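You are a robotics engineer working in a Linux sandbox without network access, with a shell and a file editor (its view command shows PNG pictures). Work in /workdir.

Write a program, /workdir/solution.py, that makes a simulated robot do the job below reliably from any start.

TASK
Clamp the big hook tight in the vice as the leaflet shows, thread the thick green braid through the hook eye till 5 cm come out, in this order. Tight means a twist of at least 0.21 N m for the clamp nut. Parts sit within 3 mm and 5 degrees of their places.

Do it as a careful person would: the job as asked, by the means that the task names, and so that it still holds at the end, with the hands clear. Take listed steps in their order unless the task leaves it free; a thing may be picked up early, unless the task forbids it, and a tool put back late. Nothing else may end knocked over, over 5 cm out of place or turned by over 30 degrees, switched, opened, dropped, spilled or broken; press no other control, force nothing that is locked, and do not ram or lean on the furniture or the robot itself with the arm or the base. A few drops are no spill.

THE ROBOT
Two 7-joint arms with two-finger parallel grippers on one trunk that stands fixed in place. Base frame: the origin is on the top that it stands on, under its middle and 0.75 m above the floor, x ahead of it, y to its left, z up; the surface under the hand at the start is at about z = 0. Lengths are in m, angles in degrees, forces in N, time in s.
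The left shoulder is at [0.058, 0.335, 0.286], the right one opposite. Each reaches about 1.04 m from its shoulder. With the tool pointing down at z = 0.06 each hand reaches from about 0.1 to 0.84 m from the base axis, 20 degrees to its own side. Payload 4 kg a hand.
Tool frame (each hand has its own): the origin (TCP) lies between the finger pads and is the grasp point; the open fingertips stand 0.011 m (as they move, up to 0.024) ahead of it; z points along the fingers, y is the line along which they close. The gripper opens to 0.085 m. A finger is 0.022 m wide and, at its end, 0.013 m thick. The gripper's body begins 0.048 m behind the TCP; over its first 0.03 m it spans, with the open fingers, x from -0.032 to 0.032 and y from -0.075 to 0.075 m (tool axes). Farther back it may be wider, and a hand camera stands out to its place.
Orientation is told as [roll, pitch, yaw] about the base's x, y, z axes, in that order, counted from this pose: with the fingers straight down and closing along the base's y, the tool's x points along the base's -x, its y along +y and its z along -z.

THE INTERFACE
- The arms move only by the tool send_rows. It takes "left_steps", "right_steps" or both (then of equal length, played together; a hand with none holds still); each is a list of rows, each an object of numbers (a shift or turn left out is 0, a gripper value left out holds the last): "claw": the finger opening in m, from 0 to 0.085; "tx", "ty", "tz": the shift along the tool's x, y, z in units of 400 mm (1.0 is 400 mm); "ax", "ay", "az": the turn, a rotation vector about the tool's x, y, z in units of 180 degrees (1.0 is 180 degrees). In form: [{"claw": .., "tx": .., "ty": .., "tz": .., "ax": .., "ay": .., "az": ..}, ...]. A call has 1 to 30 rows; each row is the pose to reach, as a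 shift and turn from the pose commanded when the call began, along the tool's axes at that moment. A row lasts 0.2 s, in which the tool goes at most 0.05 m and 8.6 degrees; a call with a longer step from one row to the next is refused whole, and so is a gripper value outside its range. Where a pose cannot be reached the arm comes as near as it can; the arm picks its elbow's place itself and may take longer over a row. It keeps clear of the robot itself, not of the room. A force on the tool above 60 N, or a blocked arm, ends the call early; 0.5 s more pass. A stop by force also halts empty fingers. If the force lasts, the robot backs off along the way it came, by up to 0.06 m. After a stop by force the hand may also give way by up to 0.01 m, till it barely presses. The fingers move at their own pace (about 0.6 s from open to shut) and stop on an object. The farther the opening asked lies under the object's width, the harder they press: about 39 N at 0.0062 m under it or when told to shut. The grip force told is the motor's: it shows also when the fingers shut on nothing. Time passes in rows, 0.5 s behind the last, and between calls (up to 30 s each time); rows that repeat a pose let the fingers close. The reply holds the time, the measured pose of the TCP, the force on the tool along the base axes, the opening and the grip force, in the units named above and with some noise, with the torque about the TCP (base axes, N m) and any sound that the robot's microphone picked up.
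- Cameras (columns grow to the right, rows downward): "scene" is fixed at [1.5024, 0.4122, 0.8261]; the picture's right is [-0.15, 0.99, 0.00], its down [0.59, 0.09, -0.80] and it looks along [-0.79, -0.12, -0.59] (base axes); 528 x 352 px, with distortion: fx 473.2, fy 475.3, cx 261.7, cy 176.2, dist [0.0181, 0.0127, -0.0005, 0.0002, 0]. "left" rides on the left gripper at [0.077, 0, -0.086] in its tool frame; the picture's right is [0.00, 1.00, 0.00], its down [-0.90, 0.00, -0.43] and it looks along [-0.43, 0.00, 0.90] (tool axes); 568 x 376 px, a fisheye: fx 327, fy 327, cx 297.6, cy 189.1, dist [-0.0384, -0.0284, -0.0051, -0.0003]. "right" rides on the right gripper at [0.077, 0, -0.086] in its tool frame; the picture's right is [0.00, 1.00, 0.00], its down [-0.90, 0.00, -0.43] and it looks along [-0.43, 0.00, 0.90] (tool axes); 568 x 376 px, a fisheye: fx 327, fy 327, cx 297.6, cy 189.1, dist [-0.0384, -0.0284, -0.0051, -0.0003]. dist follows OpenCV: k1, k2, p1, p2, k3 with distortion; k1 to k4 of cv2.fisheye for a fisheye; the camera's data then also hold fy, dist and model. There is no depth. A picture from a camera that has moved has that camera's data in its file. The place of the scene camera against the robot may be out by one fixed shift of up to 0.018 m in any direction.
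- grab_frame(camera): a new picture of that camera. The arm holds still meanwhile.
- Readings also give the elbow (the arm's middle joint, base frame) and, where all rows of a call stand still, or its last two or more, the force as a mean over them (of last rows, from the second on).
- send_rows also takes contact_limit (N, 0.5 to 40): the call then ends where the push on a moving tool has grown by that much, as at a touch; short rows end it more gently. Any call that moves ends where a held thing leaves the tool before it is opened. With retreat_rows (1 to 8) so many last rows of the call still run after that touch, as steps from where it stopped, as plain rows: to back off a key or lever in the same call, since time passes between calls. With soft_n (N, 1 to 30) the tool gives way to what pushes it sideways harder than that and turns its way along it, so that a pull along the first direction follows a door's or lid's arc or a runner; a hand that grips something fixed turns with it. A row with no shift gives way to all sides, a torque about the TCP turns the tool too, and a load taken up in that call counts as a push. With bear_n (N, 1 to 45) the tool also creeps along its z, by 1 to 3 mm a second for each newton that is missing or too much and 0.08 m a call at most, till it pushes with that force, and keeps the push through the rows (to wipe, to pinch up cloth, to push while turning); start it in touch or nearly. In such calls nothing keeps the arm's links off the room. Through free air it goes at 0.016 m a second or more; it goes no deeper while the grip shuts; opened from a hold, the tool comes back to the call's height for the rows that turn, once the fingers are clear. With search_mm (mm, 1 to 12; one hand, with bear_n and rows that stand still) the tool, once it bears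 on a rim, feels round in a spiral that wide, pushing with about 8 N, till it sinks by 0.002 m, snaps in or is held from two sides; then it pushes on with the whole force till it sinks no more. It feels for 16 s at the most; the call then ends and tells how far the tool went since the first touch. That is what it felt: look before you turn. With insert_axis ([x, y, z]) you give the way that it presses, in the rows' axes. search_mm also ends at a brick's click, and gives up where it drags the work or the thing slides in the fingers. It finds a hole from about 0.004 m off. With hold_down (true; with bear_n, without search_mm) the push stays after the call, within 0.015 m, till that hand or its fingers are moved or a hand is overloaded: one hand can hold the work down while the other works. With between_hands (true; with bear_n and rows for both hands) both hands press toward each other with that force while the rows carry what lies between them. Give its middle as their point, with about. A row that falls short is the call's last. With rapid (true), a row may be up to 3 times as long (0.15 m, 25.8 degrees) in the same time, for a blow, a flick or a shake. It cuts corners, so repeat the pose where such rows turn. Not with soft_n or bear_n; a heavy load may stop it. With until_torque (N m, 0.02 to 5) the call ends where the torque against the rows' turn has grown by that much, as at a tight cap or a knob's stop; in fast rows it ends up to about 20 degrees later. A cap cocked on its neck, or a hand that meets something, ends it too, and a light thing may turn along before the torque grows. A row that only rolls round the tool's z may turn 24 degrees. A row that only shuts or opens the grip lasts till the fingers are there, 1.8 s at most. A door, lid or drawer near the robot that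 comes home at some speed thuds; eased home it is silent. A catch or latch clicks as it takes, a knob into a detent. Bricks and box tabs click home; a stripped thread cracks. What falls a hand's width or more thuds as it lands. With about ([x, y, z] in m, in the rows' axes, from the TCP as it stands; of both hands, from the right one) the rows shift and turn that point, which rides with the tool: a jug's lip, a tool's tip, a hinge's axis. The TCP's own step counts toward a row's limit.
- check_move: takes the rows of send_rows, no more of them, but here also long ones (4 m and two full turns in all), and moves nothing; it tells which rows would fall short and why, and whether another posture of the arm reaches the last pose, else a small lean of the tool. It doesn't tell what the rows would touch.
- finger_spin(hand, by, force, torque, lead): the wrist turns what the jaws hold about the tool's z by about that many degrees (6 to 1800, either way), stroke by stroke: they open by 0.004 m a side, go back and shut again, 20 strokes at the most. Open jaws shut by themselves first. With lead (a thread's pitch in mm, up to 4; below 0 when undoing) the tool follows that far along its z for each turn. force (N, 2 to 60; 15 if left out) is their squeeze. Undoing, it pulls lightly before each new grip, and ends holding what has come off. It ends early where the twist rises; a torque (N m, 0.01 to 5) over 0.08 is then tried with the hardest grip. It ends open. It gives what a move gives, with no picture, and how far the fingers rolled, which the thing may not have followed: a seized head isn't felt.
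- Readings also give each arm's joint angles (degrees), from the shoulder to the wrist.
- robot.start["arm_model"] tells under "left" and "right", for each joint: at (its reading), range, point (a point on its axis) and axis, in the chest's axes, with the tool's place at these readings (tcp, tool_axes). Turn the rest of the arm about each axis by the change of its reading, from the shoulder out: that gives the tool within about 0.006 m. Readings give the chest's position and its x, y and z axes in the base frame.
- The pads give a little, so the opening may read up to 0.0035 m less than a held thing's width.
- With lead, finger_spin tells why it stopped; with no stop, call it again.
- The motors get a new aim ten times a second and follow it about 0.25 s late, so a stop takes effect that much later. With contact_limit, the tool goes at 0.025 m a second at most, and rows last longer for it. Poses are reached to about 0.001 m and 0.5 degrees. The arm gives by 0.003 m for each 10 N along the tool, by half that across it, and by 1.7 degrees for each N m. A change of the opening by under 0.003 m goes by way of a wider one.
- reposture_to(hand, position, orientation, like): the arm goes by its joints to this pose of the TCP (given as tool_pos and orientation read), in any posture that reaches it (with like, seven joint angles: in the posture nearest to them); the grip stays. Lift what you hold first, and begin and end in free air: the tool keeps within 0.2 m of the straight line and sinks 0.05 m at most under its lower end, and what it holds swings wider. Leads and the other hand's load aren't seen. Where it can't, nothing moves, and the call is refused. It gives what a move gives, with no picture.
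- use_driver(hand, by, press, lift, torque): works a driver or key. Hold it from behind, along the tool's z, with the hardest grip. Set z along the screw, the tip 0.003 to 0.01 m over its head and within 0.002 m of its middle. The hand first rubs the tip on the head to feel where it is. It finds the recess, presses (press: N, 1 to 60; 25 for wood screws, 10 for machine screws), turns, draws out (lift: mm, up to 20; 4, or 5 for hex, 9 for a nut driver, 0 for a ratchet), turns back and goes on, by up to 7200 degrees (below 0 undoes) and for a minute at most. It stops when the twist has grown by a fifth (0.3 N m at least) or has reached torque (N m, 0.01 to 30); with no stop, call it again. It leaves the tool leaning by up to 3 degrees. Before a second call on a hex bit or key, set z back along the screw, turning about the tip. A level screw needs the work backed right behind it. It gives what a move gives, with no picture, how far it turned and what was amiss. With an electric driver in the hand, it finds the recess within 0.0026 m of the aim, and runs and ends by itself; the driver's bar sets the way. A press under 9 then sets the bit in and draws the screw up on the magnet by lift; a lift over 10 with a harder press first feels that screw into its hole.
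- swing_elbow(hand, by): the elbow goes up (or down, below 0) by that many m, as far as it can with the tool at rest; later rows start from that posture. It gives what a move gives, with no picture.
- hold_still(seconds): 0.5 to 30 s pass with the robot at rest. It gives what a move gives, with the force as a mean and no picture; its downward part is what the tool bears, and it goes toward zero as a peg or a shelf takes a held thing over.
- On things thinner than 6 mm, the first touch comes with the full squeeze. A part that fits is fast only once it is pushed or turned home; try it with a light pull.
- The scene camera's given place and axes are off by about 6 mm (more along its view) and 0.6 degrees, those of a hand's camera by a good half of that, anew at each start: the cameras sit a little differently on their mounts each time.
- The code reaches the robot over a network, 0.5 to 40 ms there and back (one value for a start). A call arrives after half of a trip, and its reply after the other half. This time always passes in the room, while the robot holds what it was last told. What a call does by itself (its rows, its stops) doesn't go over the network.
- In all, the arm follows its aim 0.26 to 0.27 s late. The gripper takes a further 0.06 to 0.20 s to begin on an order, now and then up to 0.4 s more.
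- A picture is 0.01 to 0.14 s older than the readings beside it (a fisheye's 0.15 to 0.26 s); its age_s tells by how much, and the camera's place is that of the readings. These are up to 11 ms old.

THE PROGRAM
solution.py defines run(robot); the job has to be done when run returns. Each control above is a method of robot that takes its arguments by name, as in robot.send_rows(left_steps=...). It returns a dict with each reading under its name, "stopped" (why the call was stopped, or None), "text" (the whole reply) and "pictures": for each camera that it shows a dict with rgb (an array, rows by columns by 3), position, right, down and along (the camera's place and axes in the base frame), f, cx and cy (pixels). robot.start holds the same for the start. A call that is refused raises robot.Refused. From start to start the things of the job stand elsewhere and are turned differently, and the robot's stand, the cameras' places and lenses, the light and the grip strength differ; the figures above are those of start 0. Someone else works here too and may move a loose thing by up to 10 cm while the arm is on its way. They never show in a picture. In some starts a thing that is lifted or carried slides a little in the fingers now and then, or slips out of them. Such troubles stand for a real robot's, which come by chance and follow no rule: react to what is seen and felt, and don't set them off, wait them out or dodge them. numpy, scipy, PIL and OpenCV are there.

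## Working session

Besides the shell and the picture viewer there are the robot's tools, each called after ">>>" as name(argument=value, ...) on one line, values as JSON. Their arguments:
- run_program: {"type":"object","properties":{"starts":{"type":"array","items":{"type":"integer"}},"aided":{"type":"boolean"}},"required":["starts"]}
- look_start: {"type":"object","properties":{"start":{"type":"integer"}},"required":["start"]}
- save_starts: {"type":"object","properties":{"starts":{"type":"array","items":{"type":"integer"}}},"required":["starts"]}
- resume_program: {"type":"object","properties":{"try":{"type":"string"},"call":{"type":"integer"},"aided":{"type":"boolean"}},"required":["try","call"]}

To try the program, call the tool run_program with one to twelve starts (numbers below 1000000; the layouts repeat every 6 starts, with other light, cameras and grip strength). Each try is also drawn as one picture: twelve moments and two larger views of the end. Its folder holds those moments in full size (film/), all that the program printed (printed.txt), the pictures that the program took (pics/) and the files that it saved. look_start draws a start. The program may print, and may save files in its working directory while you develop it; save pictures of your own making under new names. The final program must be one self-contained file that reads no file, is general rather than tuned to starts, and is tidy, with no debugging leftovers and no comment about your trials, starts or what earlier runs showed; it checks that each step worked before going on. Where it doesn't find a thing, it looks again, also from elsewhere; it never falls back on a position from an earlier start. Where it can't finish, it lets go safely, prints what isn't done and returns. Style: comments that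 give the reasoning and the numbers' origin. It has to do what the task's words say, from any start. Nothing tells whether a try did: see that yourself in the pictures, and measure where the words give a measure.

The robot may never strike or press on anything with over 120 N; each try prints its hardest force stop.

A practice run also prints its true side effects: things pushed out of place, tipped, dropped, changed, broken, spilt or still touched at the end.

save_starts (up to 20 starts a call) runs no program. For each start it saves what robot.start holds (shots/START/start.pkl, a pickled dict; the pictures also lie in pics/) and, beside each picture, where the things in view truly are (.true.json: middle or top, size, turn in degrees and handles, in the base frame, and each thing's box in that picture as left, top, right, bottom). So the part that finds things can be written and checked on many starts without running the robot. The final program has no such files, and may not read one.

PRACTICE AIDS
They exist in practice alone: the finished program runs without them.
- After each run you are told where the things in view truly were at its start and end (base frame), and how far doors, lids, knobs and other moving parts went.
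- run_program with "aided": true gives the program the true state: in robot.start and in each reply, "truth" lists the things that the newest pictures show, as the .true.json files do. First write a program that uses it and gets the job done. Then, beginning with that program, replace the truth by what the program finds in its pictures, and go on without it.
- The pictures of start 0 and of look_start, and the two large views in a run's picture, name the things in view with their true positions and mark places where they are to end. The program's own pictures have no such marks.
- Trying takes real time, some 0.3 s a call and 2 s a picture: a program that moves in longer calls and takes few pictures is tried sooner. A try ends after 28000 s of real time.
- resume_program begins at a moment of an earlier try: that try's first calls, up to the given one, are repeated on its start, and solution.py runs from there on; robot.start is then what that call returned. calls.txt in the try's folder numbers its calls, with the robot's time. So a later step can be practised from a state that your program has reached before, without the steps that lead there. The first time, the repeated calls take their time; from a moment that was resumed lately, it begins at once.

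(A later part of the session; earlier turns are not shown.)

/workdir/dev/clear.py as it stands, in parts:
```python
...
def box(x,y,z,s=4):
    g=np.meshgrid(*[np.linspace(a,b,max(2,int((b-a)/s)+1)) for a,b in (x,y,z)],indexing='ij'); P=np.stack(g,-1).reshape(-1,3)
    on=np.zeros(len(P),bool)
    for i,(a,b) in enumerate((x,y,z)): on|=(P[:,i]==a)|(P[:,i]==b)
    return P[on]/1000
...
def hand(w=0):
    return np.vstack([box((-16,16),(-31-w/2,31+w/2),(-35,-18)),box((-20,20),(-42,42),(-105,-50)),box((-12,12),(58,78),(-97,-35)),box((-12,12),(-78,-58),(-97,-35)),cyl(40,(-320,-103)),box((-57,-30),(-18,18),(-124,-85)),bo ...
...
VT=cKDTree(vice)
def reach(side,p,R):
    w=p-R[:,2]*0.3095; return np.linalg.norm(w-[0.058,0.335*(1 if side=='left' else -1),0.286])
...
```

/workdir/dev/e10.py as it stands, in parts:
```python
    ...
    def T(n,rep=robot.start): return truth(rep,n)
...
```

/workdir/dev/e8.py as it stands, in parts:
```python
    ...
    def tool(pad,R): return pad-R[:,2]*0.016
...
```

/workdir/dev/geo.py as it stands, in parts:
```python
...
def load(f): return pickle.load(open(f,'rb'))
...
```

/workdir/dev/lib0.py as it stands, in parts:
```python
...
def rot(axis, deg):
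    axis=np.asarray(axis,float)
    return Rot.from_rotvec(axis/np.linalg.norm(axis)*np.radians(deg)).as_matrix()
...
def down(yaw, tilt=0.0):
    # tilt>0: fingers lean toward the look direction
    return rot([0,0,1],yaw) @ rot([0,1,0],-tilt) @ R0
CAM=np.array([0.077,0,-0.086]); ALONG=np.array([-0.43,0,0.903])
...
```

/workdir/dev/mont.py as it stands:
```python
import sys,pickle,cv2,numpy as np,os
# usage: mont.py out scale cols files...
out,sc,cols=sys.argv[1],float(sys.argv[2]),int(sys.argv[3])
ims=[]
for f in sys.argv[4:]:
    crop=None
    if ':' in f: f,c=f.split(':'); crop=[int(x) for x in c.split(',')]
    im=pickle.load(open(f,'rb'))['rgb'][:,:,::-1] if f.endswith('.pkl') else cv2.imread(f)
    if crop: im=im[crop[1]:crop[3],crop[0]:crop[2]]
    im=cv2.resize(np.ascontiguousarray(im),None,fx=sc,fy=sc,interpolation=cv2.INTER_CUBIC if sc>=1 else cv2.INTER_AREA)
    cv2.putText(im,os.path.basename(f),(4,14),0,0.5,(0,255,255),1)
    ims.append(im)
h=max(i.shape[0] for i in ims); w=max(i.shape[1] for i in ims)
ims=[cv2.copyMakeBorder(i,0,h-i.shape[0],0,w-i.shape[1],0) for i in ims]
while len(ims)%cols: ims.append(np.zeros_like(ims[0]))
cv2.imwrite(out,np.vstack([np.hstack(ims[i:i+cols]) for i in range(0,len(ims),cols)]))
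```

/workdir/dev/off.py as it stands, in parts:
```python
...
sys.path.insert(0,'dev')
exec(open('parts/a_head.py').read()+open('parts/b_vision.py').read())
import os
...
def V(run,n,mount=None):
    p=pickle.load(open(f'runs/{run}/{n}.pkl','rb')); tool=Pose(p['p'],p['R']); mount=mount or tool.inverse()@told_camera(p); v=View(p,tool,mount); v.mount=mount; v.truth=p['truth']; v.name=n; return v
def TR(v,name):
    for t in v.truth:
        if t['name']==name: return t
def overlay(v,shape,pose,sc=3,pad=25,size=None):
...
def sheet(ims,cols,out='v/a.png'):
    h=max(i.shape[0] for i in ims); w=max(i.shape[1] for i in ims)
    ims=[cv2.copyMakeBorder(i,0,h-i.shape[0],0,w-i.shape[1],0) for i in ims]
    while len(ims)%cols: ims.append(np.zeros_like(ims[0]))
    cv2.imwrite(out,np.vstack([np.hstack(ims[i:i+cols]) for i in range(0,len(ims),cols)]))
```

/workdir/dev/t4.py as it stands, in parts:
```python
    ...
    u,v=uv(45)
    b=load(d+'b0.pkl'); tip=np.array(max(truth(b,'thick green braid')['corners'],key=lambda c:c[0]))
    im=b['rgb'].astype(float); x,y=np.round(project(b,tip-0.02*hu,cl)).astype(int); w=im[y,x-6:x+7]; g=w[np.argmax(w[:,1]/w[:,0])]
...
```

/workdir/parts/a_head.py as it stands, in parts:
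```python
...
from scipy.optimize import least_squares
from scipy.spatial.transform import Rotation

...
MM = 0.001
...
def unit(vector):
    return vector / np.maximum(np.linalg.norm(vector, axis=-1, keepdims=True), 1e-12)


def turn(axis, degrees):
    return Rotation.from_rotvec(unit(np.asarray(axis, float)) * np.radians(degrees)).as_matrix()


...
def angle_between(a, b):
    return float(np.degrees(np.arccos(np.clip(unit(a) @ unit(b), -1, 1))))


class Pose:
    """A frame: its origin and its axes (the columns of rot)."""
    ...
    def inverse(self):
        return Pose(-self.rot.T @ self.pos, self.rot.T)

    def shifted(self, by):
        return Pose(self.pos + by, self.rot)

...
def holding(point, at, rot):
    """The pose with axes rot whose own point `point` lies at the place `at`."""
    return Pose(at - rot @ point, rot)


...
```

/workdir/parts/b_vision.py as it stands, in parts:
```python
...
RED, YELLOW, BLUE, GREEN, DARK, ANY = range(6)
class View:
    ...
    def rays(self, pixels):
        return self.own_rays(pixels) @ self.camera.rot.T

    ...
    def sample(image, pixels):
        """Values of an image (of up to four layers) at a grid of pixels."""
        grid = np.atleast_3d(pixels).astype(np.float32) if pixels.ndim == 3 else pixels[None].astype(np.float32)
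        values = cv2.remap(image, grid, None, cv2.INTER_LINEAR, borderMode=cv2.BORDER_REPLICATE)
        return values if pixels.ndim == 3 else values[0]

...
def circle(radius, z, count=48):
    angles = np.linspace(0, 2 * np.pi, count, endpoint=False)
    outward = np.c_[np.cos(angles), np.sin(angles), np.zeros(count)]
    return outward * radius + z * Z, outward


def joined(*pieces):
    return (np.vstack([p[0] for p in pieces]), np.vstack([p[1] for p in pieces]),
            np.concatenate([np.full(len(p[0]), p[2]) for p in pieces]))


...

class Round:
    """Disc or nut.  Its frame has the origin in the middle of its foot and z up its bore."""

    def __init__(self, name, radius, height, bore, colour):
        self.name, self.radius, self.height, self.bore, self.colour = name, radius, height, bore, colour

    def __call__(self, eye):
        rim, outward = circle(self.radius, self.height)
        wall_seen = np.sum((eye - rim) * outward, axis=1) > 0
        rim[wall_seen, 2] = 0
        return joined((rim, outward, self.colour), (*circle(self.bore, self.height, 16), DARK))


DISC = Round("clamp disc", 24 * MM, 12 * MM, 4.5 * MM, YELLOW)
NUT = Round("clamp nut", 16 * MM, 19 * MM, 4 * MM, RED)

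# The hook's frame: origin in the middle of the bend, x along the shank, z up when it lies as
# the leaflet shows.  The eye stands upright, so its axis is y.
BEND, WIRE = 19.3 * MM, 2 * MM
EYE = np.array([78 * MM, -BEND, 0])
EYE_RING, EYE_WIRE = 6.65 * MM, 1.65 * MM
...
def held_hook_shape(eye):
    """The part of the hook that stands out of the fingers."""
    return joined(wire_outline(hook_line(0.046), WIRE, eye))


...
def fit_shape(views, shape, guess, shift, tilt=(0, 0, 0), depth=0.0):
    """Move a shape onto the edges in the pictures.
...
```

```bash
cd /workdir; python - <<'EOF'
s=open('parts/b_vision.py').read()
old=s[s.index('class Round:'):s.index("# The hook's frame")]
new='''class Round:
    """Disc or nut.  Its frame has the origin in the middle of its foot and z up its bore."""

    def __init__(self, name, radius, height, waist, bore, colour):
        """The wall has its full radius from the height `waist` up to the chamfer on top."""
        self.name, self.radius, self.height, self.waist = name, radius, height, waist
        self.bore, self.colour = bore, colour

    def __call__(self, eye):
        rim, outward = circle(self.radius, self.height - 0.3 * MM)
        wall_seen = np.sum((eye - rim) * outward, axis=1) > 0
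        rim[wall_seen, 2] = self.waist
        return joined((rim, outward, self.colour), (*circle(self.bore, self.height, 16), DARK))


DISC = Round("clamp disc", 23.6 * MM, 12 * MM, 0.0, 5.2 * MM, YELLOW)
NUT = Round("clamp nut", 15.9 * MM, 19 * MM, 6.4 * MM, 4.3 * MM, RED)

'''
s=s.replace(old,new).replace('BEND, WIRE = 19.3 * MM, 2 * MM','BEND, WIRE = 19.2 * MM, 1.8 * MM').replace('EYE = np.array([78 * MM','EYE = np.array([78.5 * MM')
open('parts/b_vision.py','w').write(s)
EOF
cat > dev/t11.py <<'EOF'
exec(open('dev/off.py').read())
C=pickle.load(open('dev/cals.pkl','rb')); ims=[]
for part,k in ((DISC,'d'),(NUT,'n')):
  for s in range(12,20):
    r=f'013_start{s}'; m=Pose(*C[s][0]); vice=Pose(*C[s][2])
    v0=V(r,k+'0',m); T=np.array(TR(v0,part.name)['centre']); T[2]=0.009
    p0,sh,_=fit_shape([v0],part,Pose(T),(4,4,0)); pz,shz,_=fit_shape([v0],part,Pose(T),(4,4,6))
    print(part.name,s,(p0.pos-T)*1e3,'z-free',(pz.pos-p0.pos)*1e3,end=' | ')
    for n in '123':
        v=V(r,k+n,m); t=np.array(TR(v,part.name)['centre'])-part.height/2*Z
        g=Pose(v.tool([0,0,0.0235]),turn(Z,v.tool.yaw)).shifted(-Z*(0.0 if part is DISC else 0.004))
        p,sh,_=fit_shape([v],part,g,(6,2,6),(0,8,0)); q=g.inverse()@p
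        print((g.rot.T@(p.pos-t))*1e3,'%.0f'%angle_between(p.rot[:,2],Z),'(%s)'%TR(v,part.name)['tilt'],'%.2f'%sh,end=' ')
        if s in(14,15) and n=='3': ims.append(overlay(v,part,p,size=400,pad=10))
    v=V(r,k+'4',m); g=vice.shifted((0.080 if part is DISC else 0.100)*Z); p,sh,_=fit_shape([v],part,g,(2,2,10)); print('| at',(p.pos-g.pos)*1e3,'%.2f'%sh)
    if s in(14,15): ims.append(overlay(v,part,p,size=400,pad=10))
def hook_truth(t): return holding(np.array([0.0325,-0.0005,0]),np.array(t['centre']),turn(Z,t['yaw']))
for s in range(12,20):
    r=f'013_start{s}'; m=Pose(*C[s][0]); vice=Pose(*C[s][2])
    v0=V(r,'h0',m); T=hook_truth(TR(v0,'big hook'))
    p0,sh,_=fit_shape([v0],hook_on_wood_shape,T,(4,4,0),(0,0,4)); print('hook',s,T.inverse()(p0.pos)*1e3,'%.1f'%(p0.yaw-T.yaw),end=' | ')
    for n in '123':
        v=V(r,'h'+n,m); t=hook_truth(TR(v,'big hook'))
        grip=0.062*X-BEND*Y
        g=holding(grip,v.tool([0,0,0.016]),turn(Z,v.tool.yaw))
        shp=lambda e:(lambda P,N,Cc:(P-grip,N,Cc))(*held_hook_shape(e+grip))
        p,sh,_=fit_shape([v],shp,g@Pose(grip),(5,1,4),(4,10,2)); p=p@Pose(-grip)
        print(t.inverse()(p.pos)*1e3,p.rot[2,:2]*57.3,'(%s)'%TR(v,'big hook')['tilt'],'%.2f'%sh,end=' ')
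        if s in(14,16) and n=='3': ims.append(overlay(v,held_hook_shape,p,size=400,pad=10))
    v=V(r,'h4',m); g=vice.shifted(0.078*Z); p,sh,_=fit_shape([v],hook_shape,g,(4,4,0),(0,0,5)); print('| at',g.inverse()(p.pos)*1e3,'%.1f %.2f'%(p.yaw-g.yaw,sh))
    if s in(14,16): ims.append(overlay(v,hook_shape,p,size=400,pad=10))
sheet(ims,4)
EOF
python dev/t11.py
```

```text
clamp disc 12 [ 0.71 -0.5   0.  ] z-free [0.1  0.01 0.21] | [ 0.24 -0.06  0.03] 1 (1) 0.91 [-0.48  0.24 -0.38] 1 (1) 0.83 [-0.03  0.28 -0.35] 1 (1) 0.89 | at [-2.46 -1.19 -3.11] 0.69
clamp disc 13 [ 0.24 -0.24  0.  ] z-free [0.42 0.08 0.89] | [0.72 0.07 1.39] 1 (0) 0.89 [-0.63 -0.09  0.12] 0 (0) 0.89 [-0.42  0.35  0.76] 1 (0) 0.86 | at [-0.26 -0.43  0.44] 0.59
clamp disc 14 [0.37 0.2  0.  ] z-free [ 0.39 -0.01  0.92] | [ 0.68 -0.19  0.07] 1 (0) 0.80 [ 0.01 -0.4  -0.44] 1 (0) 0.84 [-0.04 -0.53  0.07] 0 (0) 0.86 | at [ 1.14 -0.14  1.22] 0.73
clamp disc 15 [0.15 0.26 0.  ] z-free [0.21 0.01 0.44] | [0.4  0.31 1.11] 1 (0) 0.86 [ 0.14 -0.34  0.92] 1 (0) 0.88 [-0.06  0.23  0.68] 1 (0) 0.88 | at [ 1.06 -0.33  0.6 ] 0.72
clamp disc 16 [-0.04  0.15  0.  ] z-free [-0.06 -0.03 -0.1 ] | [ 0.73 -0.06  0.57] 1 (0) 0.95 [-0.31 -0.32 -0.47] 0 (0) 0.91 [-0.14 -0.67 -0.62] 0 (0) 0.97 | at [ 1.04 -0.4   0.55] 0.75
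clamp disc 17 [-0.58 -0.73  0.  ] z-free [0.88 0.15 1.86] | [0.06 0.43 1.04] 1 (0) 0.91 [ 0.2  -0.79  0.7 ] 0 (0) 0.92 [-0.09  0.07  0.96] 0 (0) 0.92 | at [ 0.68 -0.39  1.72] 0.72
clamp disc 18 [ 0.18 -0.7   0.  ] z-free [0.15 0.01 0.35] | [ 0.73 -0.51  0.32] 0 (1) 0.91 [-0.53  0.12 -0.18] 0 (0) 0.89 [-0.28 -0.73  0.51] 1 (0) 0.91 | at [-2.83 -1.12 -3.02] 0.75
clamp disc 19 [0.49 0.   0.  ] z-free [0.23 0.01 0.51] | [ 0.16 -0.26 -0.46] 1 (0) 0.89 [-0.8   0.51 -0.56] 0 (0) 0.88 [-0.98 -0.51 -0.54] 1 (1) 0.81 | at [0.45 0.52 0.56] 0.69
clamp nut 12 [-0.15 -0.26  0.  ] z-free [-0.1  -0.01 -0.3 ] | [-0.1   0.12 -0.61] 0 (0) 0.80 [-0.09 -0.22 -0.13] 1 (0) 0.78 [-0.3   0.07  0.68] 1 (0) 0.75 | at [ 0.48 -0.33 -0.22] 0.97
clamp nut 13 [ 0.06 -0.32  0.  ] z-free [0.14 0.02 0.39] | [-0.5  -0.64  0.1 ] 0 (0) 0.77 [-0.47  0.51  0.71] 1 (0) 0.78 [-0.06 -0.13  0.87] 0 (1) 0.78 | at [-0.   -0.05  0.68] 0.95
clamp nut 14 [-0.05 -0.24  0.  ] z-free [-0.2  -0.01 -0.58] | [-1.   -0.11 -1.42] 1 (1) 0.84 [ 0.01 -0.34 -0.91] 0 (1) 0.83 [-0.14 -0.11 -0.58] 0 (1) 0.84 | at [ 0.25 -0.22 -0.03] 0.97
clamp nut 15 [ 0.53 -0.3   0.  ] z-free [0.2  0.02 0.51] | [-0.45  0.06 -0.59] 0 (1) 0.75 [ 0.3  -0.3   1.32] 2 (1) 0.77 [ 0.62 -0.53  0.57] 2 (1) 0.73 | at [ 0.22 -0.43 -0.01] 0.98
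clamp nut 16 [ 0.08 -0.15  0.  ] z-free [-0.26 -0.03 -0.7 ] | [ 0.32  0.16 -0.48] 1 (1) 0.77 [ 0.55 -0.01 -0.22] 1 (1) 0.83 [ 0.56 -0.04 -0.13] 0 (1) 0.80 | at [ 0.26  0.03 -0.38] 0.98
clamp nut 17 [-0.61 -0.39  0.  ] z-free [-0.2  -0.02 -0.56] | [-0.77 -0.25 -0.82] 1 (0) 0.81 [0.76 0.13 1.46] 1 (0) 0.77 [ 0.43 -0.68  1.03] 1 (0) 0.77 | at [-0.09 -0.47  0.57] 0.98
clamp nut 18 [-0.06 -0.64  0.  ] z-free [0.04 0.01 0.11] | [-0.04 -0.15 -0.27] 2 (1) 0.75 [-0.06 -0.65  0.93] 2 (2) 0.77 [0.1  0.16 0.63] 1 (1) 0.77 | at [ 0.2  -0.46  0.01] 0.97
clamp nut 19 [ 0.37 -0.1   0.  ] z-free [-0.37 -0.06 -1.03] | [-0.67  0.6  -1.83] 0 (1) 0.81 [-0.03  0.08 -1.09] 1 (1) 0.80 [-0.63 -0.15 -0.72] 0 (1) 0.80 | at [ 0.26  0.29 -0.77] 0.95
hook 12 [1.53 0.72 0.  ] -0.4 | [120.43 -39.18  13.18] [-9.95 -0.31] (0) 0.22 [115.99 -38.63 -12.14] [10.89 -0.69] (0) 0.38 [117.62 -38.66   4.97] [-3.34  0.68] (0) 0.31 | at [ 2.72 -0.41  0.  ] 0.1 0.55
hook 13 [0.68 0.42 0.  ] -0.4 | [118.76 -39.41   7.41] [-5.52 -0.11] (1) 0.28 [121.07 -39.62   6.13] [-4.48 -0.79] (0) 0.25 [121.85 -38.94   6.75] [-4.18  0.26] (0) 0.26 | at [2.94 0.95 0.  ] 0.4 0.57
hook 14 [1.08 0.25 0.  ] -0.1 | [121.03 -41.02 -16.74] [13.25 -0.02] (1) 0.38 [119.09 -40.   -12.08] [ 8.81 -2.51] (1) 0.39 [121.62 -40.04   7.36] [-5.94  1.43] (0) 0.26 | at [ 2.86 -0.83  0.  ] -0.1 0.58
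hook 15 [0.97 0.49 0.  ] -0.4 | [121.67 -39.28  19.96] [-16.13   1.33] (0) 0.20 [116.39 -37.68  -8.24] [ 7.12 -0.31] (0) 0.47 [118.78 -38.38  -9.79] [ 8.2  -2.24] (0) 0.44 | at [2.   0.63 0.  ] -0.1 0.58
hook 16 [1.61 0.07 0.  ] -0.2 | [120.65 -38.17  10.19] [-8.15  0.43] (0) 0.24 [116.23 -38.71  -6.81] [ 6.07 -0.85] (7) 0.43 [118.93 -38.35  -9.84] [ 7.51 -1.18] (6) 0.46 | at [ 2.49 -0.58  0.  ] 0.4 0.66
hook 17 [1.58 0.68 0.  ] -0.0 | [122.97 -42.51  12.98] [-10.59  -0.35] (0) 0.26 [118.25 -38.54   7.02] [-4.48  1.1 ] (1) 0.26 [120.56 -38.14  16.41] [-13.69   0.98] (0) 0.18 | at [0.37 0.54 0.  ] -0.1 0.74
hook 18 [0.87 0.08 0.  ] -0.4 | [121.6  -41.84  15.85] [-11.9    1.32] (0) 0.20 [124.24 -40.64   1.95] [-1.77 -0.05] (0) 0.25 [123.2  -41.27   5.71] [-4.98  2.25] (0) 0.24 | at [2.64 1.22 0.  ] 0.1 0.52
hook 19 [1.34 0.24 0.  ] -0.1 | [125.69 -42.61  12.19] [-10.     0.88] (0) 0.32 [119.81 -42.35  11.97] [-8.22  1.52] (0) 0.29 [122.76 -42.31  11.71] [-9.17  0.63] (0) 0.24 | at [ 1.08 -0.09  0.  ] 0.6 0.78
```

```bash
cd /workdir; sed -i 's/g=holding(grip,v.tool(\[0,0,0.016\]),turn(Z,v.tool.yaw))/g=holding(grip,v.tool([0,0,0.016]),turn(Z,v.tool.yaw+180))/' dev/t11.py; python dev/t11.py | grep hook
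```

```text
hook 12 [1.53 0.72 0.  ] -0.4 | [ 1.2   0.27 -1.69] [-1.21  1.73] (0) 0.73 [ 0.92 -0.05 -1.36] [-0.27 -0.69] (0) 0.70 [1.78 0.04 1.34] [-3.31 -3.49] (0) 0.66 | at [ 2.72 -0.41  0.  ] 0.1 0.55
hook 13 [0.68 0.42 0.  ] -0.4 | [ 1.1   0.45 -0.21] [-1.07  0.87] (1) 0.71 [2.03 0.94 1.9 ] [-3.37 -2.81] (0) 0.70 [ 1.7  -0.19  1.22] [-0.79 -0.25] (0) 0.79 | at [2.94 0.95 0.  ] 0.4 0.57
hook 14 [1.08 0.25 0.  ] -0.1 | [ 0.24 -0.37  0.85] [ 0.62 -2.68] (1) 0.67 [ 0.76  0.23 -0.08] [ 1.62 -1.26] (1) 0.69 [ 2.95 -0.85  1.43] [-0.56 -0.14] (0) 0.65 | at [ 2.86 -0.83  0.  ] -0.1 0.58
hook 15 [0.97 0.49 0.  ] -0.4 | [ 0.89 -0.16 -1.14] [-1.01  1.16] (0) 0.73 [ 0.42  0.79 -1.56] [0.15 1.72] (0) 0.78 [1.39 0.86 0.26] [-0.19 -1.19] (0) 0.69 | at [2.   0.63 0.  ] -0.1 0.58
hook 16 [1.61 0.07 0.  ] -0.2 | [ 1.31  0.49 -1.58] [-1.62  1.54] (0) 0.77 [ 1.57 -1.15 -3.31] [3.15 2.92] (7) 0.68 [ 1.18 -0.7  -3.7 ] [4.02 3.53] (6) 0.70 | at [ 2.49 -0.58  0.  ] 0.4 0.66
hook 17 [1.58 0.68 0.  ] -0.0 | [ 1.26  0.77 -0.02] [-3.72 -0.24] (0) 0.73 [ 1.72  0.67 -0.1 ] [-0.08 -1.53] (1) 0.78 [ 2.15 -0.16  2.1 ] [-2.25 -5.68] (0) 0.79 | at [0.37 0.54 0.  ] -0.1 0.74
hook 18 [0.87 0.08 0.  ] -0.4 | [-0.85  0.35 -6.17] [7.84 3.77] (0) 0.68 [ 0.38  1.3  -2.1 ] [2.41 2.11] (0) 0.71 [ 0.62  0.61 -1.11] [1.35 0.05] (0) 0.67 | at [2.64 1.22 0.  ] 0.1 0.52
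hook 19 [1.34 0.24 0.  ] -0.1 | [ 1.68 -0.01 -2.04] [-0.49  0.88] (0) 0.78 [ 1.38  0.05 -1.93] [ 2.1  -0.45] (0) 0.70 [ 2.21  0.33 -0.97] [ 0.76 -0.75] (0) 0.68 | at [ 1.08 -0.09  0.  ] 0.6 0.78
```

View /workdir/v/a.png

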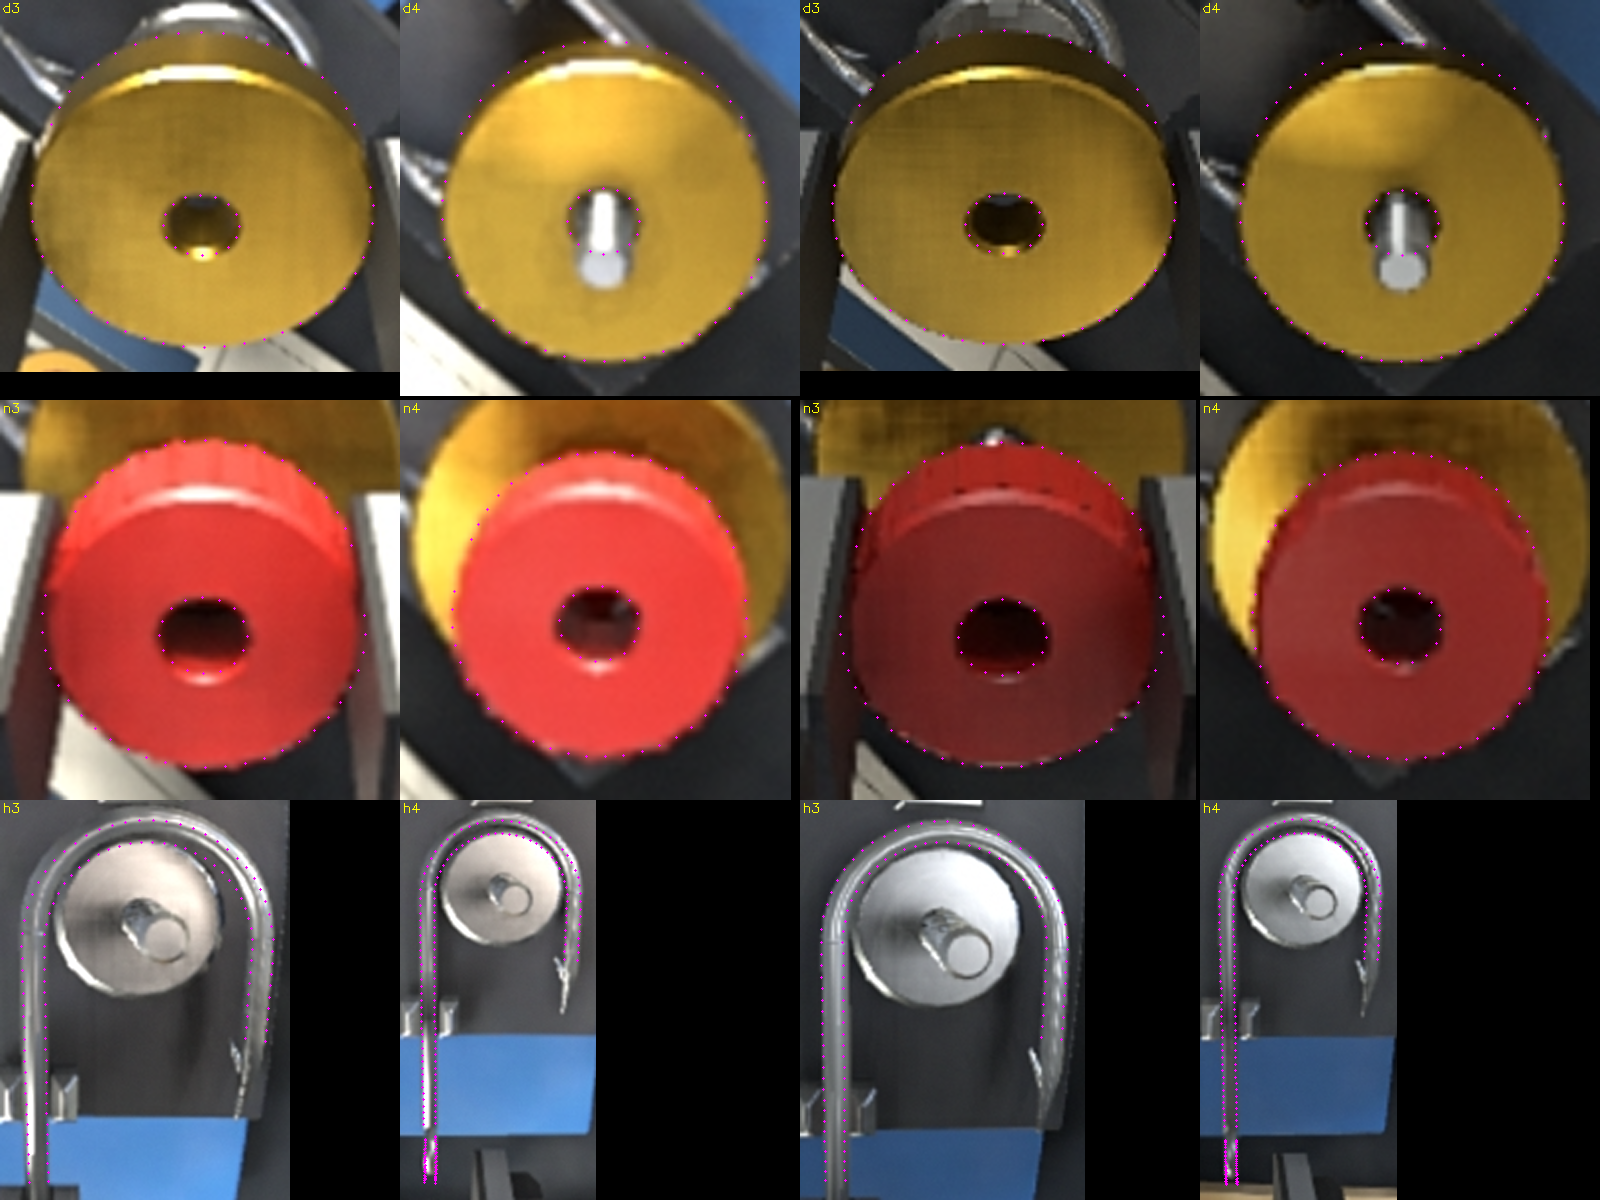

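```bash
cd /workdir; r=runs/013_start13; q=runs/013_start16; python dev/mont.py v/a.png 1.1 3 $r/bf.pkl $r/b0.pkl $r/b2.pkl $r/l1.pkl $r/r1.pkl $r/r2.pkl $q/l1.pkl $q/r1.pkl $q/r2.pkl; cat dev/clear.py
```

```text
import sys; sys.path.insert(0,'dev')
from lib0 import *
from scipy.spatial import cKDTree
def box(x,y,z,s=4):
    g=np.meshgrid(*[np.linspace(a,b,max(2,int((b-a)/s)+1)) for a,b in (x,y,z)],indexing='ij'); P=np.stack(g,-1).reshape(-1,3)
    on=np.zeros(len(P),bool)
    for i,(a,b) in enumerate((x,y,z)): on|=(P[:,i]==a)|(P[:,i]==b)
    return P[on]/1000
def cyl(r,z,s=5):
    a=np.linspace(0,2*np.pi,int(6.28*r/s)); return np.array([[r*np.cos(t),r*np.sin(t),h] for t in a for h in np.arange(z[0],z[1]+.1,s)])/1000
def hand(w=0):
    return np.vstack([box((-16,16),(-31-w/2,31+w/2),(-35,-18)),box((-20,20),(-42,42),(-105,-50)),box((-12,12),(58,78),(-97,-35)),box((-12,12),(-78,-58),(-97,-35)),cyl(40,(-320,-103)),box((-57,-30),(-18,18),(-124,-85)),box((63,100),(-16,16),(-119,-85)),box((35,82),(-48,48),(-174,-137))])
u,v=uv(45); E=np.array([0.5378,0.1932,0.078]); stud=np.array([0.495,0.177,0])-0.0353*u
B=np.array([u,v,Z]).T
vice=np.vstack([stud+box((-30,41),(-29,29),(12,84))@B.T,stud+cyl(24,(80,92),3),stud+cyl(16,(92,111),3),np.array([0.495,0.177,0])+box((-75,75),(-48,48),(0,12))@B.T, stud+box((-150,200),(-250,0),(-1,0),8)@B.T])
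VT=cKDTree(vice)
def reach(side,p,R):
    w=p-R[:,2]*0.3095; return np.linalg.norm(w-[0.058,0.335*(1 if side=='left' else -1),0.286])
def pose(RL,RR):
    pl=E+0.005*v-RL@[0.011,0,0.016]; pr=E-0.004*v-RR@[-0.011,0,0.024]
    A=pl+hand()@RL.T; Bq=pr+hand(14)@RR.T
    return dict(hh=cKDTree(A).query(Bq)[0].min(),lv=VT.query(A)[0].min(),rv=VT.query(Bq)[0].min(),lr=reach('left',pl,RL),rr=reach('right',pr,RR))
if __name__=='__main__':
    f=lambda d:{k:int(x*1000) for k,x in d.items()}
    print('old',f(pose(rot(v,20)@down(-225,15),rot(v,-20)@rot(u,45)@down(-225))))
    for rr,rt,ry in [(-20,45,0),(-20,55,0),(0,55,-15),(-10,55,-10),(0,60,-20),(-20,60,-10)]:
        RR=rot(Z,ry)@rot(v,rr)@rot(u,rt)@down(-225)
        for lr,lt in [(0,-15),(10,-15),(10,-25),(15,0)]:
            print((rr,rt,ry),(lr,lt),f(pose(rot(v,lr)@down(-225,lt),RR)),'yaw+-30',[f(pose(rot(Z,y)@rot(v,lr)@down(-225,lt),RR))['hh'] for y in (-30,30)])
```

View /workdir/v/a.png

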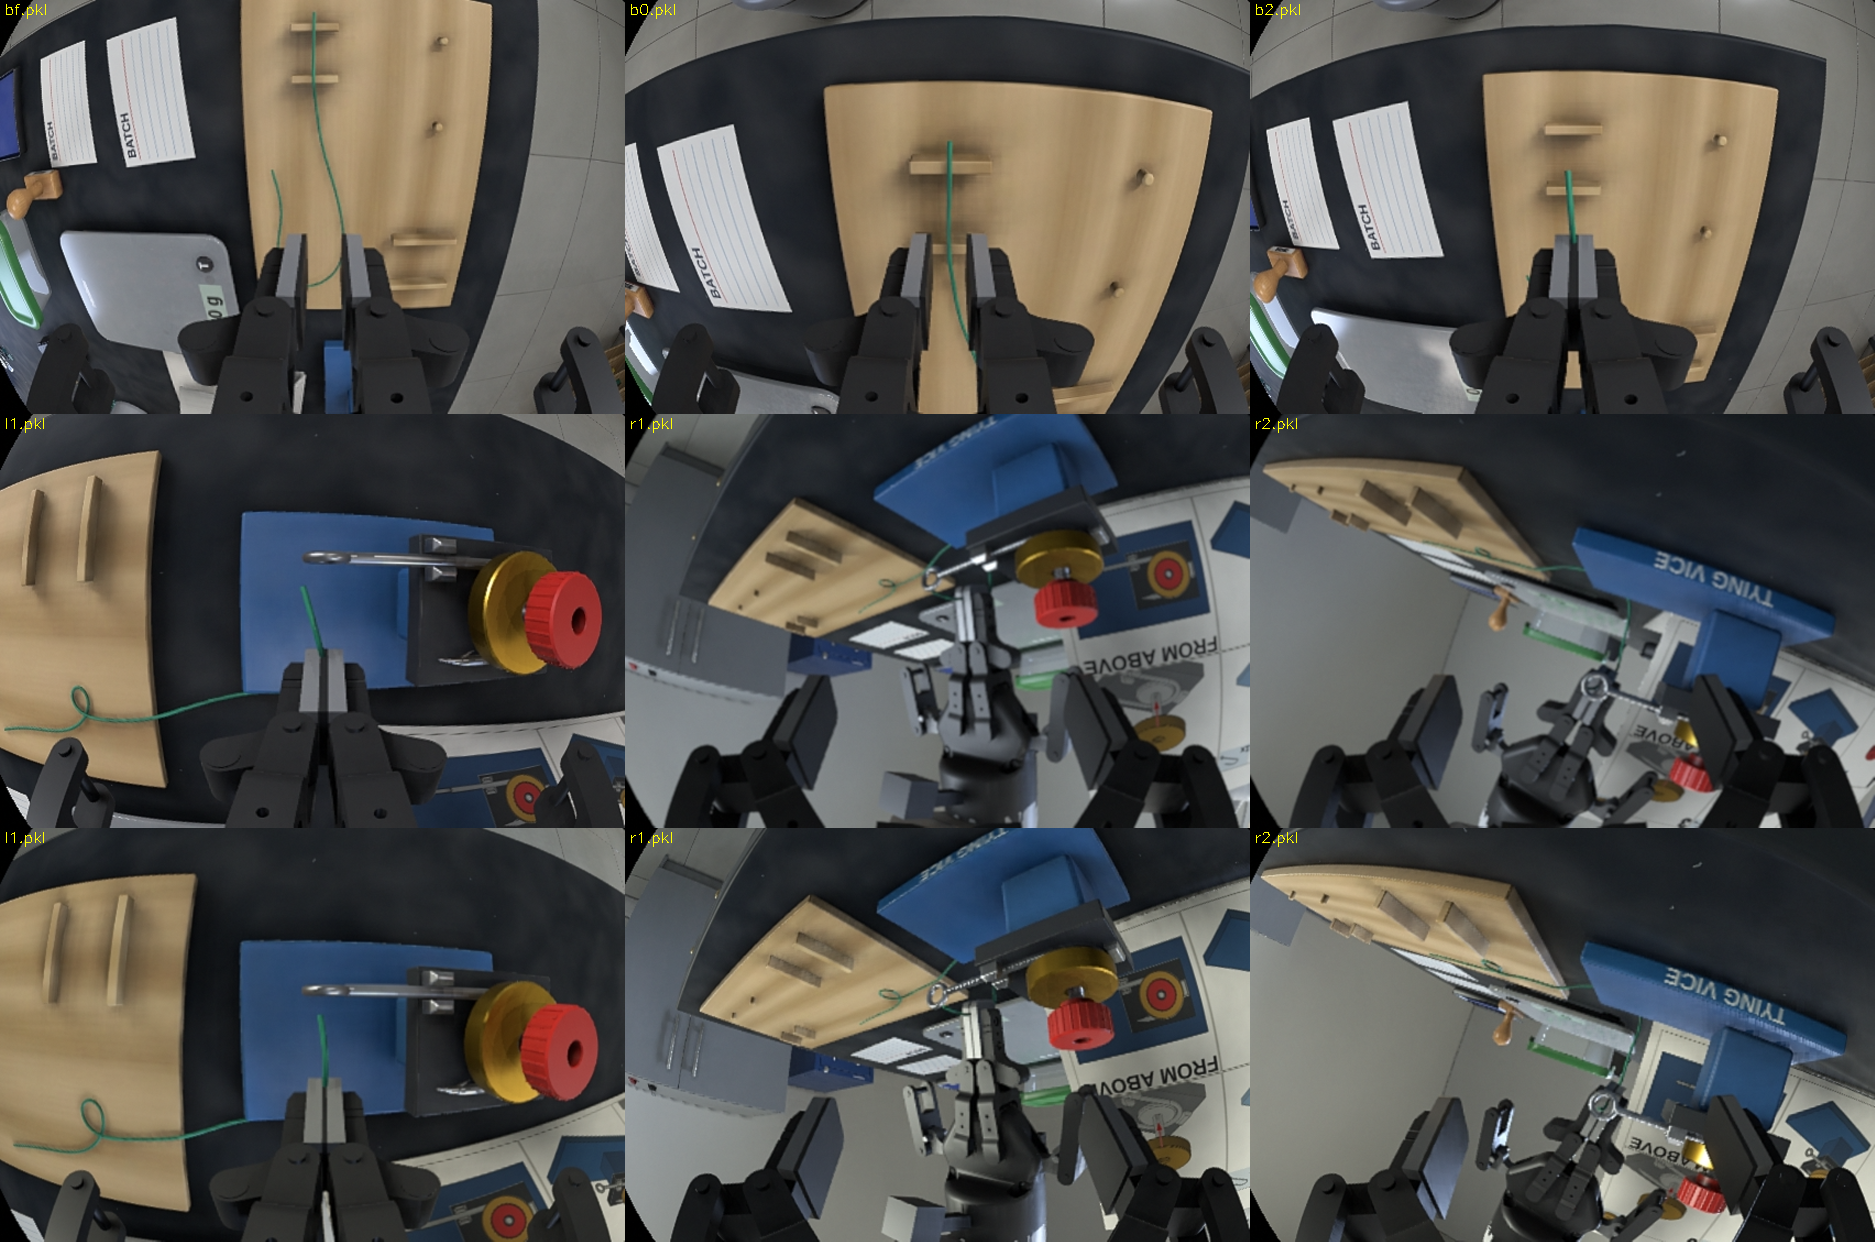

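```bash
cd /workdir; cat > dev/t12.py <<'EOF'
exec(open('dev/clear.py').read().split("if __name__")[0])
RL=rot(v,10)@down(-225,-20); RR=rot(Z,-10)@rot(v,-20)@rot(u,60)@down(-225)
H0=hand()[::3]; H1=hand(85)[::3]
fing=lambda w:np.vstack([box((-11,11),(w/2,w/2+13),(-18,24)),box((-11,11),(-w/2-13,-w/2),(-18,24))])
H0=np.vstack([H0,fing(0)]); HR=np.vstack([hand(14)[::3],fing(14)])
L=np.vstack([E+d*v-(rot(Z,y)@RL)@[0.011,0,0.016]+H0@(rot(Z,y)@RL).T for d in(0.005,0.04) for y in(-25,0,25)]); LT=cKDTree(L)
L0=cKDTree(E+0.005*v-RL@[0.011,0,0.016]+H0@RL.T)
table=lambda P:P[:,2].min()-0.025
res=[]
for yaw in range(-60,61,10):
 for roll in range(-180,180,15):
  for tilt in range(20,91,10):
    R=rot(Z,yaw)@rot(u,tilt)@down(-225)@rot(Z,roll)
    cam=R@np.array([[0,1,0],[-0.9,0,-0.43],[-0.43,0,0.9]]).T
    for ax in (-35,-20,0,20,35):
     for ay in (-22,-10,5):
        a=np.radians([ax,ay]); n=np.linalg.norm(a); d=cam@np.r_[a/n*np.sin(n),np.cos(n)]
        el=np.degrees(np.arcsin(-d[2])); az=np.degrees(np.arctan2(d@v,-d@u))
        if not(10<el<42 and -10<az<45): continue
        for D in (0.125,0.15):
            p=E-d*D-R@CAM
            rr=reach('right',p,R)
            if rr>0.69: continue
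            P=p+HR@R.T
            if table(P)<0.015: continue
            hh=LT.query(P)[0].min(); rv=VT.query(P)[0].min()
            if hh<0.02 or rv<0.025: continue
            dR=np.degrees(Rot.from_matrix(RR.T@R).magnitude())
            res.append((az+el*0.7+dR*0.15+D*200,yaw,tilt,roll,ax,ay,D,round(az),round(el),round(rr,3),round(hh,3),round(rv,3),round(table(P),3),round(dR)))
res.sort()
print('yaw tilt roll ax ay D az el reach hh rv table dR')
for r in res[:25]: print(r[1:])
EOF
python dev/t12.py | sed 's/np.float64//g'
```

```text
yaw tilt roll ax ay D az el reach hh rv table dR
```

```bash
cd /workdir; sed -i 's/-10<az<45/-10<az<62/; s/for D in (0.125,0.15)/for D in (0.13,0.155,0.18)/; s/if rr>0.69/if rr>0.715/; s/10<el<42/5<el<50/; s/range(-60,61,10)/range(-70,71,10)/;s/range(20,91,10)/range(10,91,10)/' dev/t12.py; python dev/t12.py | sed 's/np.float64//g'
```

```text
yaw tilt roll ax ay D az el reach hh rv table dR
(-30, 30, -165, -35, 5, 0.155, 40, 47, (0.712), (0.02), (0.05), (0.027), 138)
(-30, 40, -165, -35, 5, 0.155, 51, 45, (0.699), (0.036), (0.045), (0.02), 137)
(-30, 30, -150, -35, 5, 0.18, 52, 40, (0.712), (0.03), (0.056), (0.031), 123)
(-40, 30, -165, -35, 5, 0.155, 50, 47, (0.675), (0.022), (0.045), (0.027), 131)
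(-20, 40, -135, -20, 5, 0.155, 57, 43, (0.695), (0.029), (0.046), (0.025), 114)
(-30, 20, -165, -35, -10, 0.155, 51, 50, (0.71), (0.022), (0.062), (0.037), 138)
(-30, 30, -135, -35, 5, 0.18, 62, 34, (0.691), (0.037), (0.044), (0.019), 109)
(-30, 40, -150, -35, 5, 0.18, 59, 36, (0.7), (0.051), (0.044), (0.019), 123)
(-20, 10, -135, -35, -10, 0.155, 56, 47, (0.708), (0.021), (0.061), (0.046), 121)
(-30, 40, -165, -35, 5, 0.18, 51, 45, (0.715), (0.044), (0.063), (0.037), 137)
(-10, 10, -120, -35, -10, 0.155, 59, 46, (0.71), (0.021), (0.059), (0.045), 116)
(-40, 30, -165, -35, 5, 0.18, 50, 47, (0.691), (0.027), (0.069), (0.045), 131)
(-20, 40, -135, -20, 5, 0.18, 57, 43, (0.71), (0.022), (0.063), (0.042), 114)
(-20, 50, -150, -20, 5, 0.155, 61, 45, (0.703), (0.03), (0.049), (0.026), 128)
(-40, 40, -165, -35, 5, 0.155, 61, 45, (0.655), (0.039), (0.042), (0.02), 131)
(-40, 30, -150, -35, 5, 0.18, 62, 40, (0.671), (0.034), (0.056), (0.031), 117)
(-50, 30, -165, -35, 5, 0.155, 60, 47, (0.639), (0.026), (0.04), (0.027), 125)
(-30, 50, -165, -35, 5, 0.18, 59, 41, (0.707), (0.058), (0.055), (0.03), 138)
(-30, 30, -165, -35, -10, 0.155, 61, 45, (0.694), (0.035), (0.048), (0.023), 138)
(-10, 30, -135, -20, -10, 0.155, 61, 49, (0.714), (0.031), (0.052), (0.036), 123)
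(-40, 20, -165, -35, -10, 0.155, 61, 50, (0.676), (0.027), (0.061), (0.037), 131)
(-40, 40, -165, -35, 5, 0.18, 61, 45, (0.669), (0.047), (0.063), (0.037), 131)
(-50, 30, -165, -35, 5, 0.18, 60, 47, (0.652), (0.03), (0.064), (0.045), 125)
(-30, 30, -165, -35, -10, 0.18, 61, 45, (0.708), (0.051), (0.066), (0.041), 138)
(-40, 20, -165, -35, -10, 0.18, 61, 50, (0.69), (0.04), (0.081), (0.056), 131)
```

```bash
cd /workdir; cat > parts/d_braid.py <<'EOF'
# ---------------------------------------------------------------- the braid

def braid_strength(view):
    """How much greener each pixel is than its surroundings; 0 where it is not braid.

    The braid stands out by about 0.3 on wood, table and vice alike.  The median over 21
    pixels removes green things that are wider than the braid ever looks.
    """
    r, g, b = np.moveaxis(np.log(view.smooth + 8), -1, 0)
    green = np.clip((g - (r + b) / 2) * 160 + 100, 0, 255).astype(np.uint8)
    rise = (green.astype(np.float32) - cv2.medianBlur(green, 21)) / 160
    rise[(view.colours[..., GREEN] < 0.0) | (rise < 0.08)] = 0
    count, labels = cv2.connectedComponents((rise > 0).astype(np.uint8))
    sure = np.bincount(labels[(rise > 0.16) & (view.colours[..., GREEN] > 0.1)], minlength=count)
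    return rise * (sure >= 12)[labels]


def braid_ends(view):
    """Each end of green line in a picture, as pixels along its middle from the tip inward.

    At an end, the green pixels nearby all lie to one side.  Where the braid only passes out
    of sight it seems to end as well; a second picture tells the two apart.
    """
    strength = braid_strength(view)
    cells = np.argwhere(strength > 0)[:, ::-1].astype(float)
    if len(cells) < 12:
        return []
    weights, tree = strength[strength > 0], KDTree(cells)
    neighbours = tree.sparse_distance_matrix(tree, 3.0, output_type="coo_matrix").tocsr()
    lopsided = np.array([np.linalg.norm(cells[near].mean(axis=0) - cell)
                         for cell, near in zip(cells, tree.query_ball_point(cells, 14))])
    lines = []
    while lopsided.max() > 5:
        start = np.argmax(lopsided)
        way = dijkstra(neighbours, indices=start, limit=150)
        lopsided[way < 14] = 0
        bands = [(way >= low) & (way < low + 4) for low in range(4, 146, 2)]
        line = [np.average(cells[band], axis=0, weights=weights[band]) for band in bands if band.any()]
        if len(line) < 6:
            continue
        # The tip is where the green has faded to half, along the line's last stretch.
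        onward = line[0] + np.arange(0, 12, 0.25)[:, None] * unit(line[0] - line[4])
        fade = view.sample(strength, onward)
        lines.append(np.vstack([onward[np.nonzero(fade >= 0.5 * fade[0])[0][-1]], line]))
    return lines


def meeting(view_a, pixels_a, view_b, pixels_b):
    """Where the rays of two pictures pass nearest to each other, and the gap between them."""
    a, b = view_a.rays(pixels_a), view_b.rays(pixels_b)
    base, across = view_b.camera.pos - view_a.camera.pos, np.cross(a, b)
    reach_a, reach_b = (np.sum(np.cross(base, ray) * across, -1, keepdims=True)
                        / np.maximum(np.sum(across ** 2, -1, keepdims=True), 1e-9) for ray in (b, a))
    on_a, on_b = view_a.camera.pos + reach_a * a, view_b.camera.pos + reach_b * b
    return (on_a + on_b) / 2, np.linalg.norm(on_a - on_b, axis=-1)


def along(line, distances):
    """The points of a line at these distances from its beginning."""
    travelled = np.r_[0, np.cumsum(np.linalg.norm(np.diff(line, axis=0), axis=1))]
    return np.stack([np.interp(distances, travelled, column) for column in line.T], axis=-1)


def length(line):
    return float(np.linalg.norm(np.diff(line, axis=0), axis=1).sum())


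EOF
sed -i 's/^from scipy.spatial.transform import Rotation/from scipy.sparse.csgraph import dijkstra\nfrom scipy.spatial import KDTree\nfrom scipy.spatial.transform import Rotation/' parts/a_head.py
sed -i "s#^if os.path.exists('parts/c_find.py').*#exec(open('parts/c_find.py').read()+open('parts/d_braid.py').read())#" dev/off.py
cat > dev/t13.py <<'EOF'
exec(open('dev/off.py').read())
C=pickle.load(open('dev/cals.pkl','rb')); ims=[]
def draw(v,lines):
    im=v.rgb[:,:,::-1].copy(); im[braid_strength(v)>0]=(0,255,255)
    for l in lines:
        cv2.polylines(im,[np.rint(l).astype(np.int32)],False,(0,0,255),1); cv2.circle(im,tuple(np.rint(l[0]).astype(int).tolist()),5,(255,0,255),1)
    cv2.putText(im,v.name,(2,12),0,0.45,(0,255,255),1); return im
if __name__=='__main__':
  for s in range(12,20):
    r=f'013_start{s}'; m=Pose(*C[s][0]); vs={n:V(r,n,m) for n in('o2','bf','b0','b2','l1')}; t=time.time()
    L={n:braid_ends(v) for n,v in vs.items()}; print(s,[len(l) for l in L.values()],'%.1fs'%(time.time()-t),end=' ')
    tip=np.array(max(TR(vs['bf'],'thick green braid')['corners'],key=lambda c:c[0]))
    for a,b in(('o2','bf'),('o2','b0'),('bf','b0')):
        for la in L[a]:
            for lb in L[b]:
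                p,g=meeting(vs[a],la[0],vs[b],lb[0])
                if g<0.003 and -0.005<p[2]<0.04: print(a+b,(p-tip)*1e3,'%.1f'%(g*1e3),end=' ')
    print()
    if s in(12,14,15,19): ims+=[draw(vs[n],L[n]) for n in('o2','bf','l1')]
  sheet(ims,3)
EOF
python dev/t13.py
```

```text
12 [0, 8, 5, 7, 7] 0.7s bfb0 [-0.71  0.42 -0.39] 0.2 bfb0 [-125.15 -137.19  -13.37] 0.7 
13 [2, 8, 3, 7, 7] 0.8s o2bf [-116.1   -63.79  -12.52] 1.2 o2bf [  0.56   1.04 -15.3 ] 0.5 o2b0 [ -2.1   -2.22 -10.85] 0.4 bfb0 [ 0.02 -0.57 -0.82] 0.1 
14 [0, 7, 5, 7, 7] 0.6s bfb0 [ 0.09 -0.43  0.23] 1.0 
15 [2, 7, 4, 7, 4] 0.6s o2bf [ 0.37 -0.07 -2.07] 0.2 o2b0 [ 0.2  -0.18 -1.85] 0.3 bfb0 [ 0.28  0.05 -1.11] 0.1 
16 [2, 7, 4, 4, 7] 0.7s o2bf [ 0.27  0.12 -1.44] 0.3 o2b0 [ 0.01 -0.06 -1.12] 0.2 bfb0 [ 0.32  0.03 -0.18] 0.1 
17 [0, 7, 5, 4, 6] 0.6s bfb0 [ 0.26 -0.19 -0.34] 0.4 
18 [0, 8, 5, 6, 7] 0.8s bfb0 [-0.78 -0.07 -2.14] 0.7 
19 [2, 7, 5, 7, 9] 0.8s o2bf [-0.63 -0.58 -2.94] 0.2 o2b0 [-0.75 -0.76 -2.71] 0.3 bfb0 [-0.55 -0.72 -2.13] 0.0 
```

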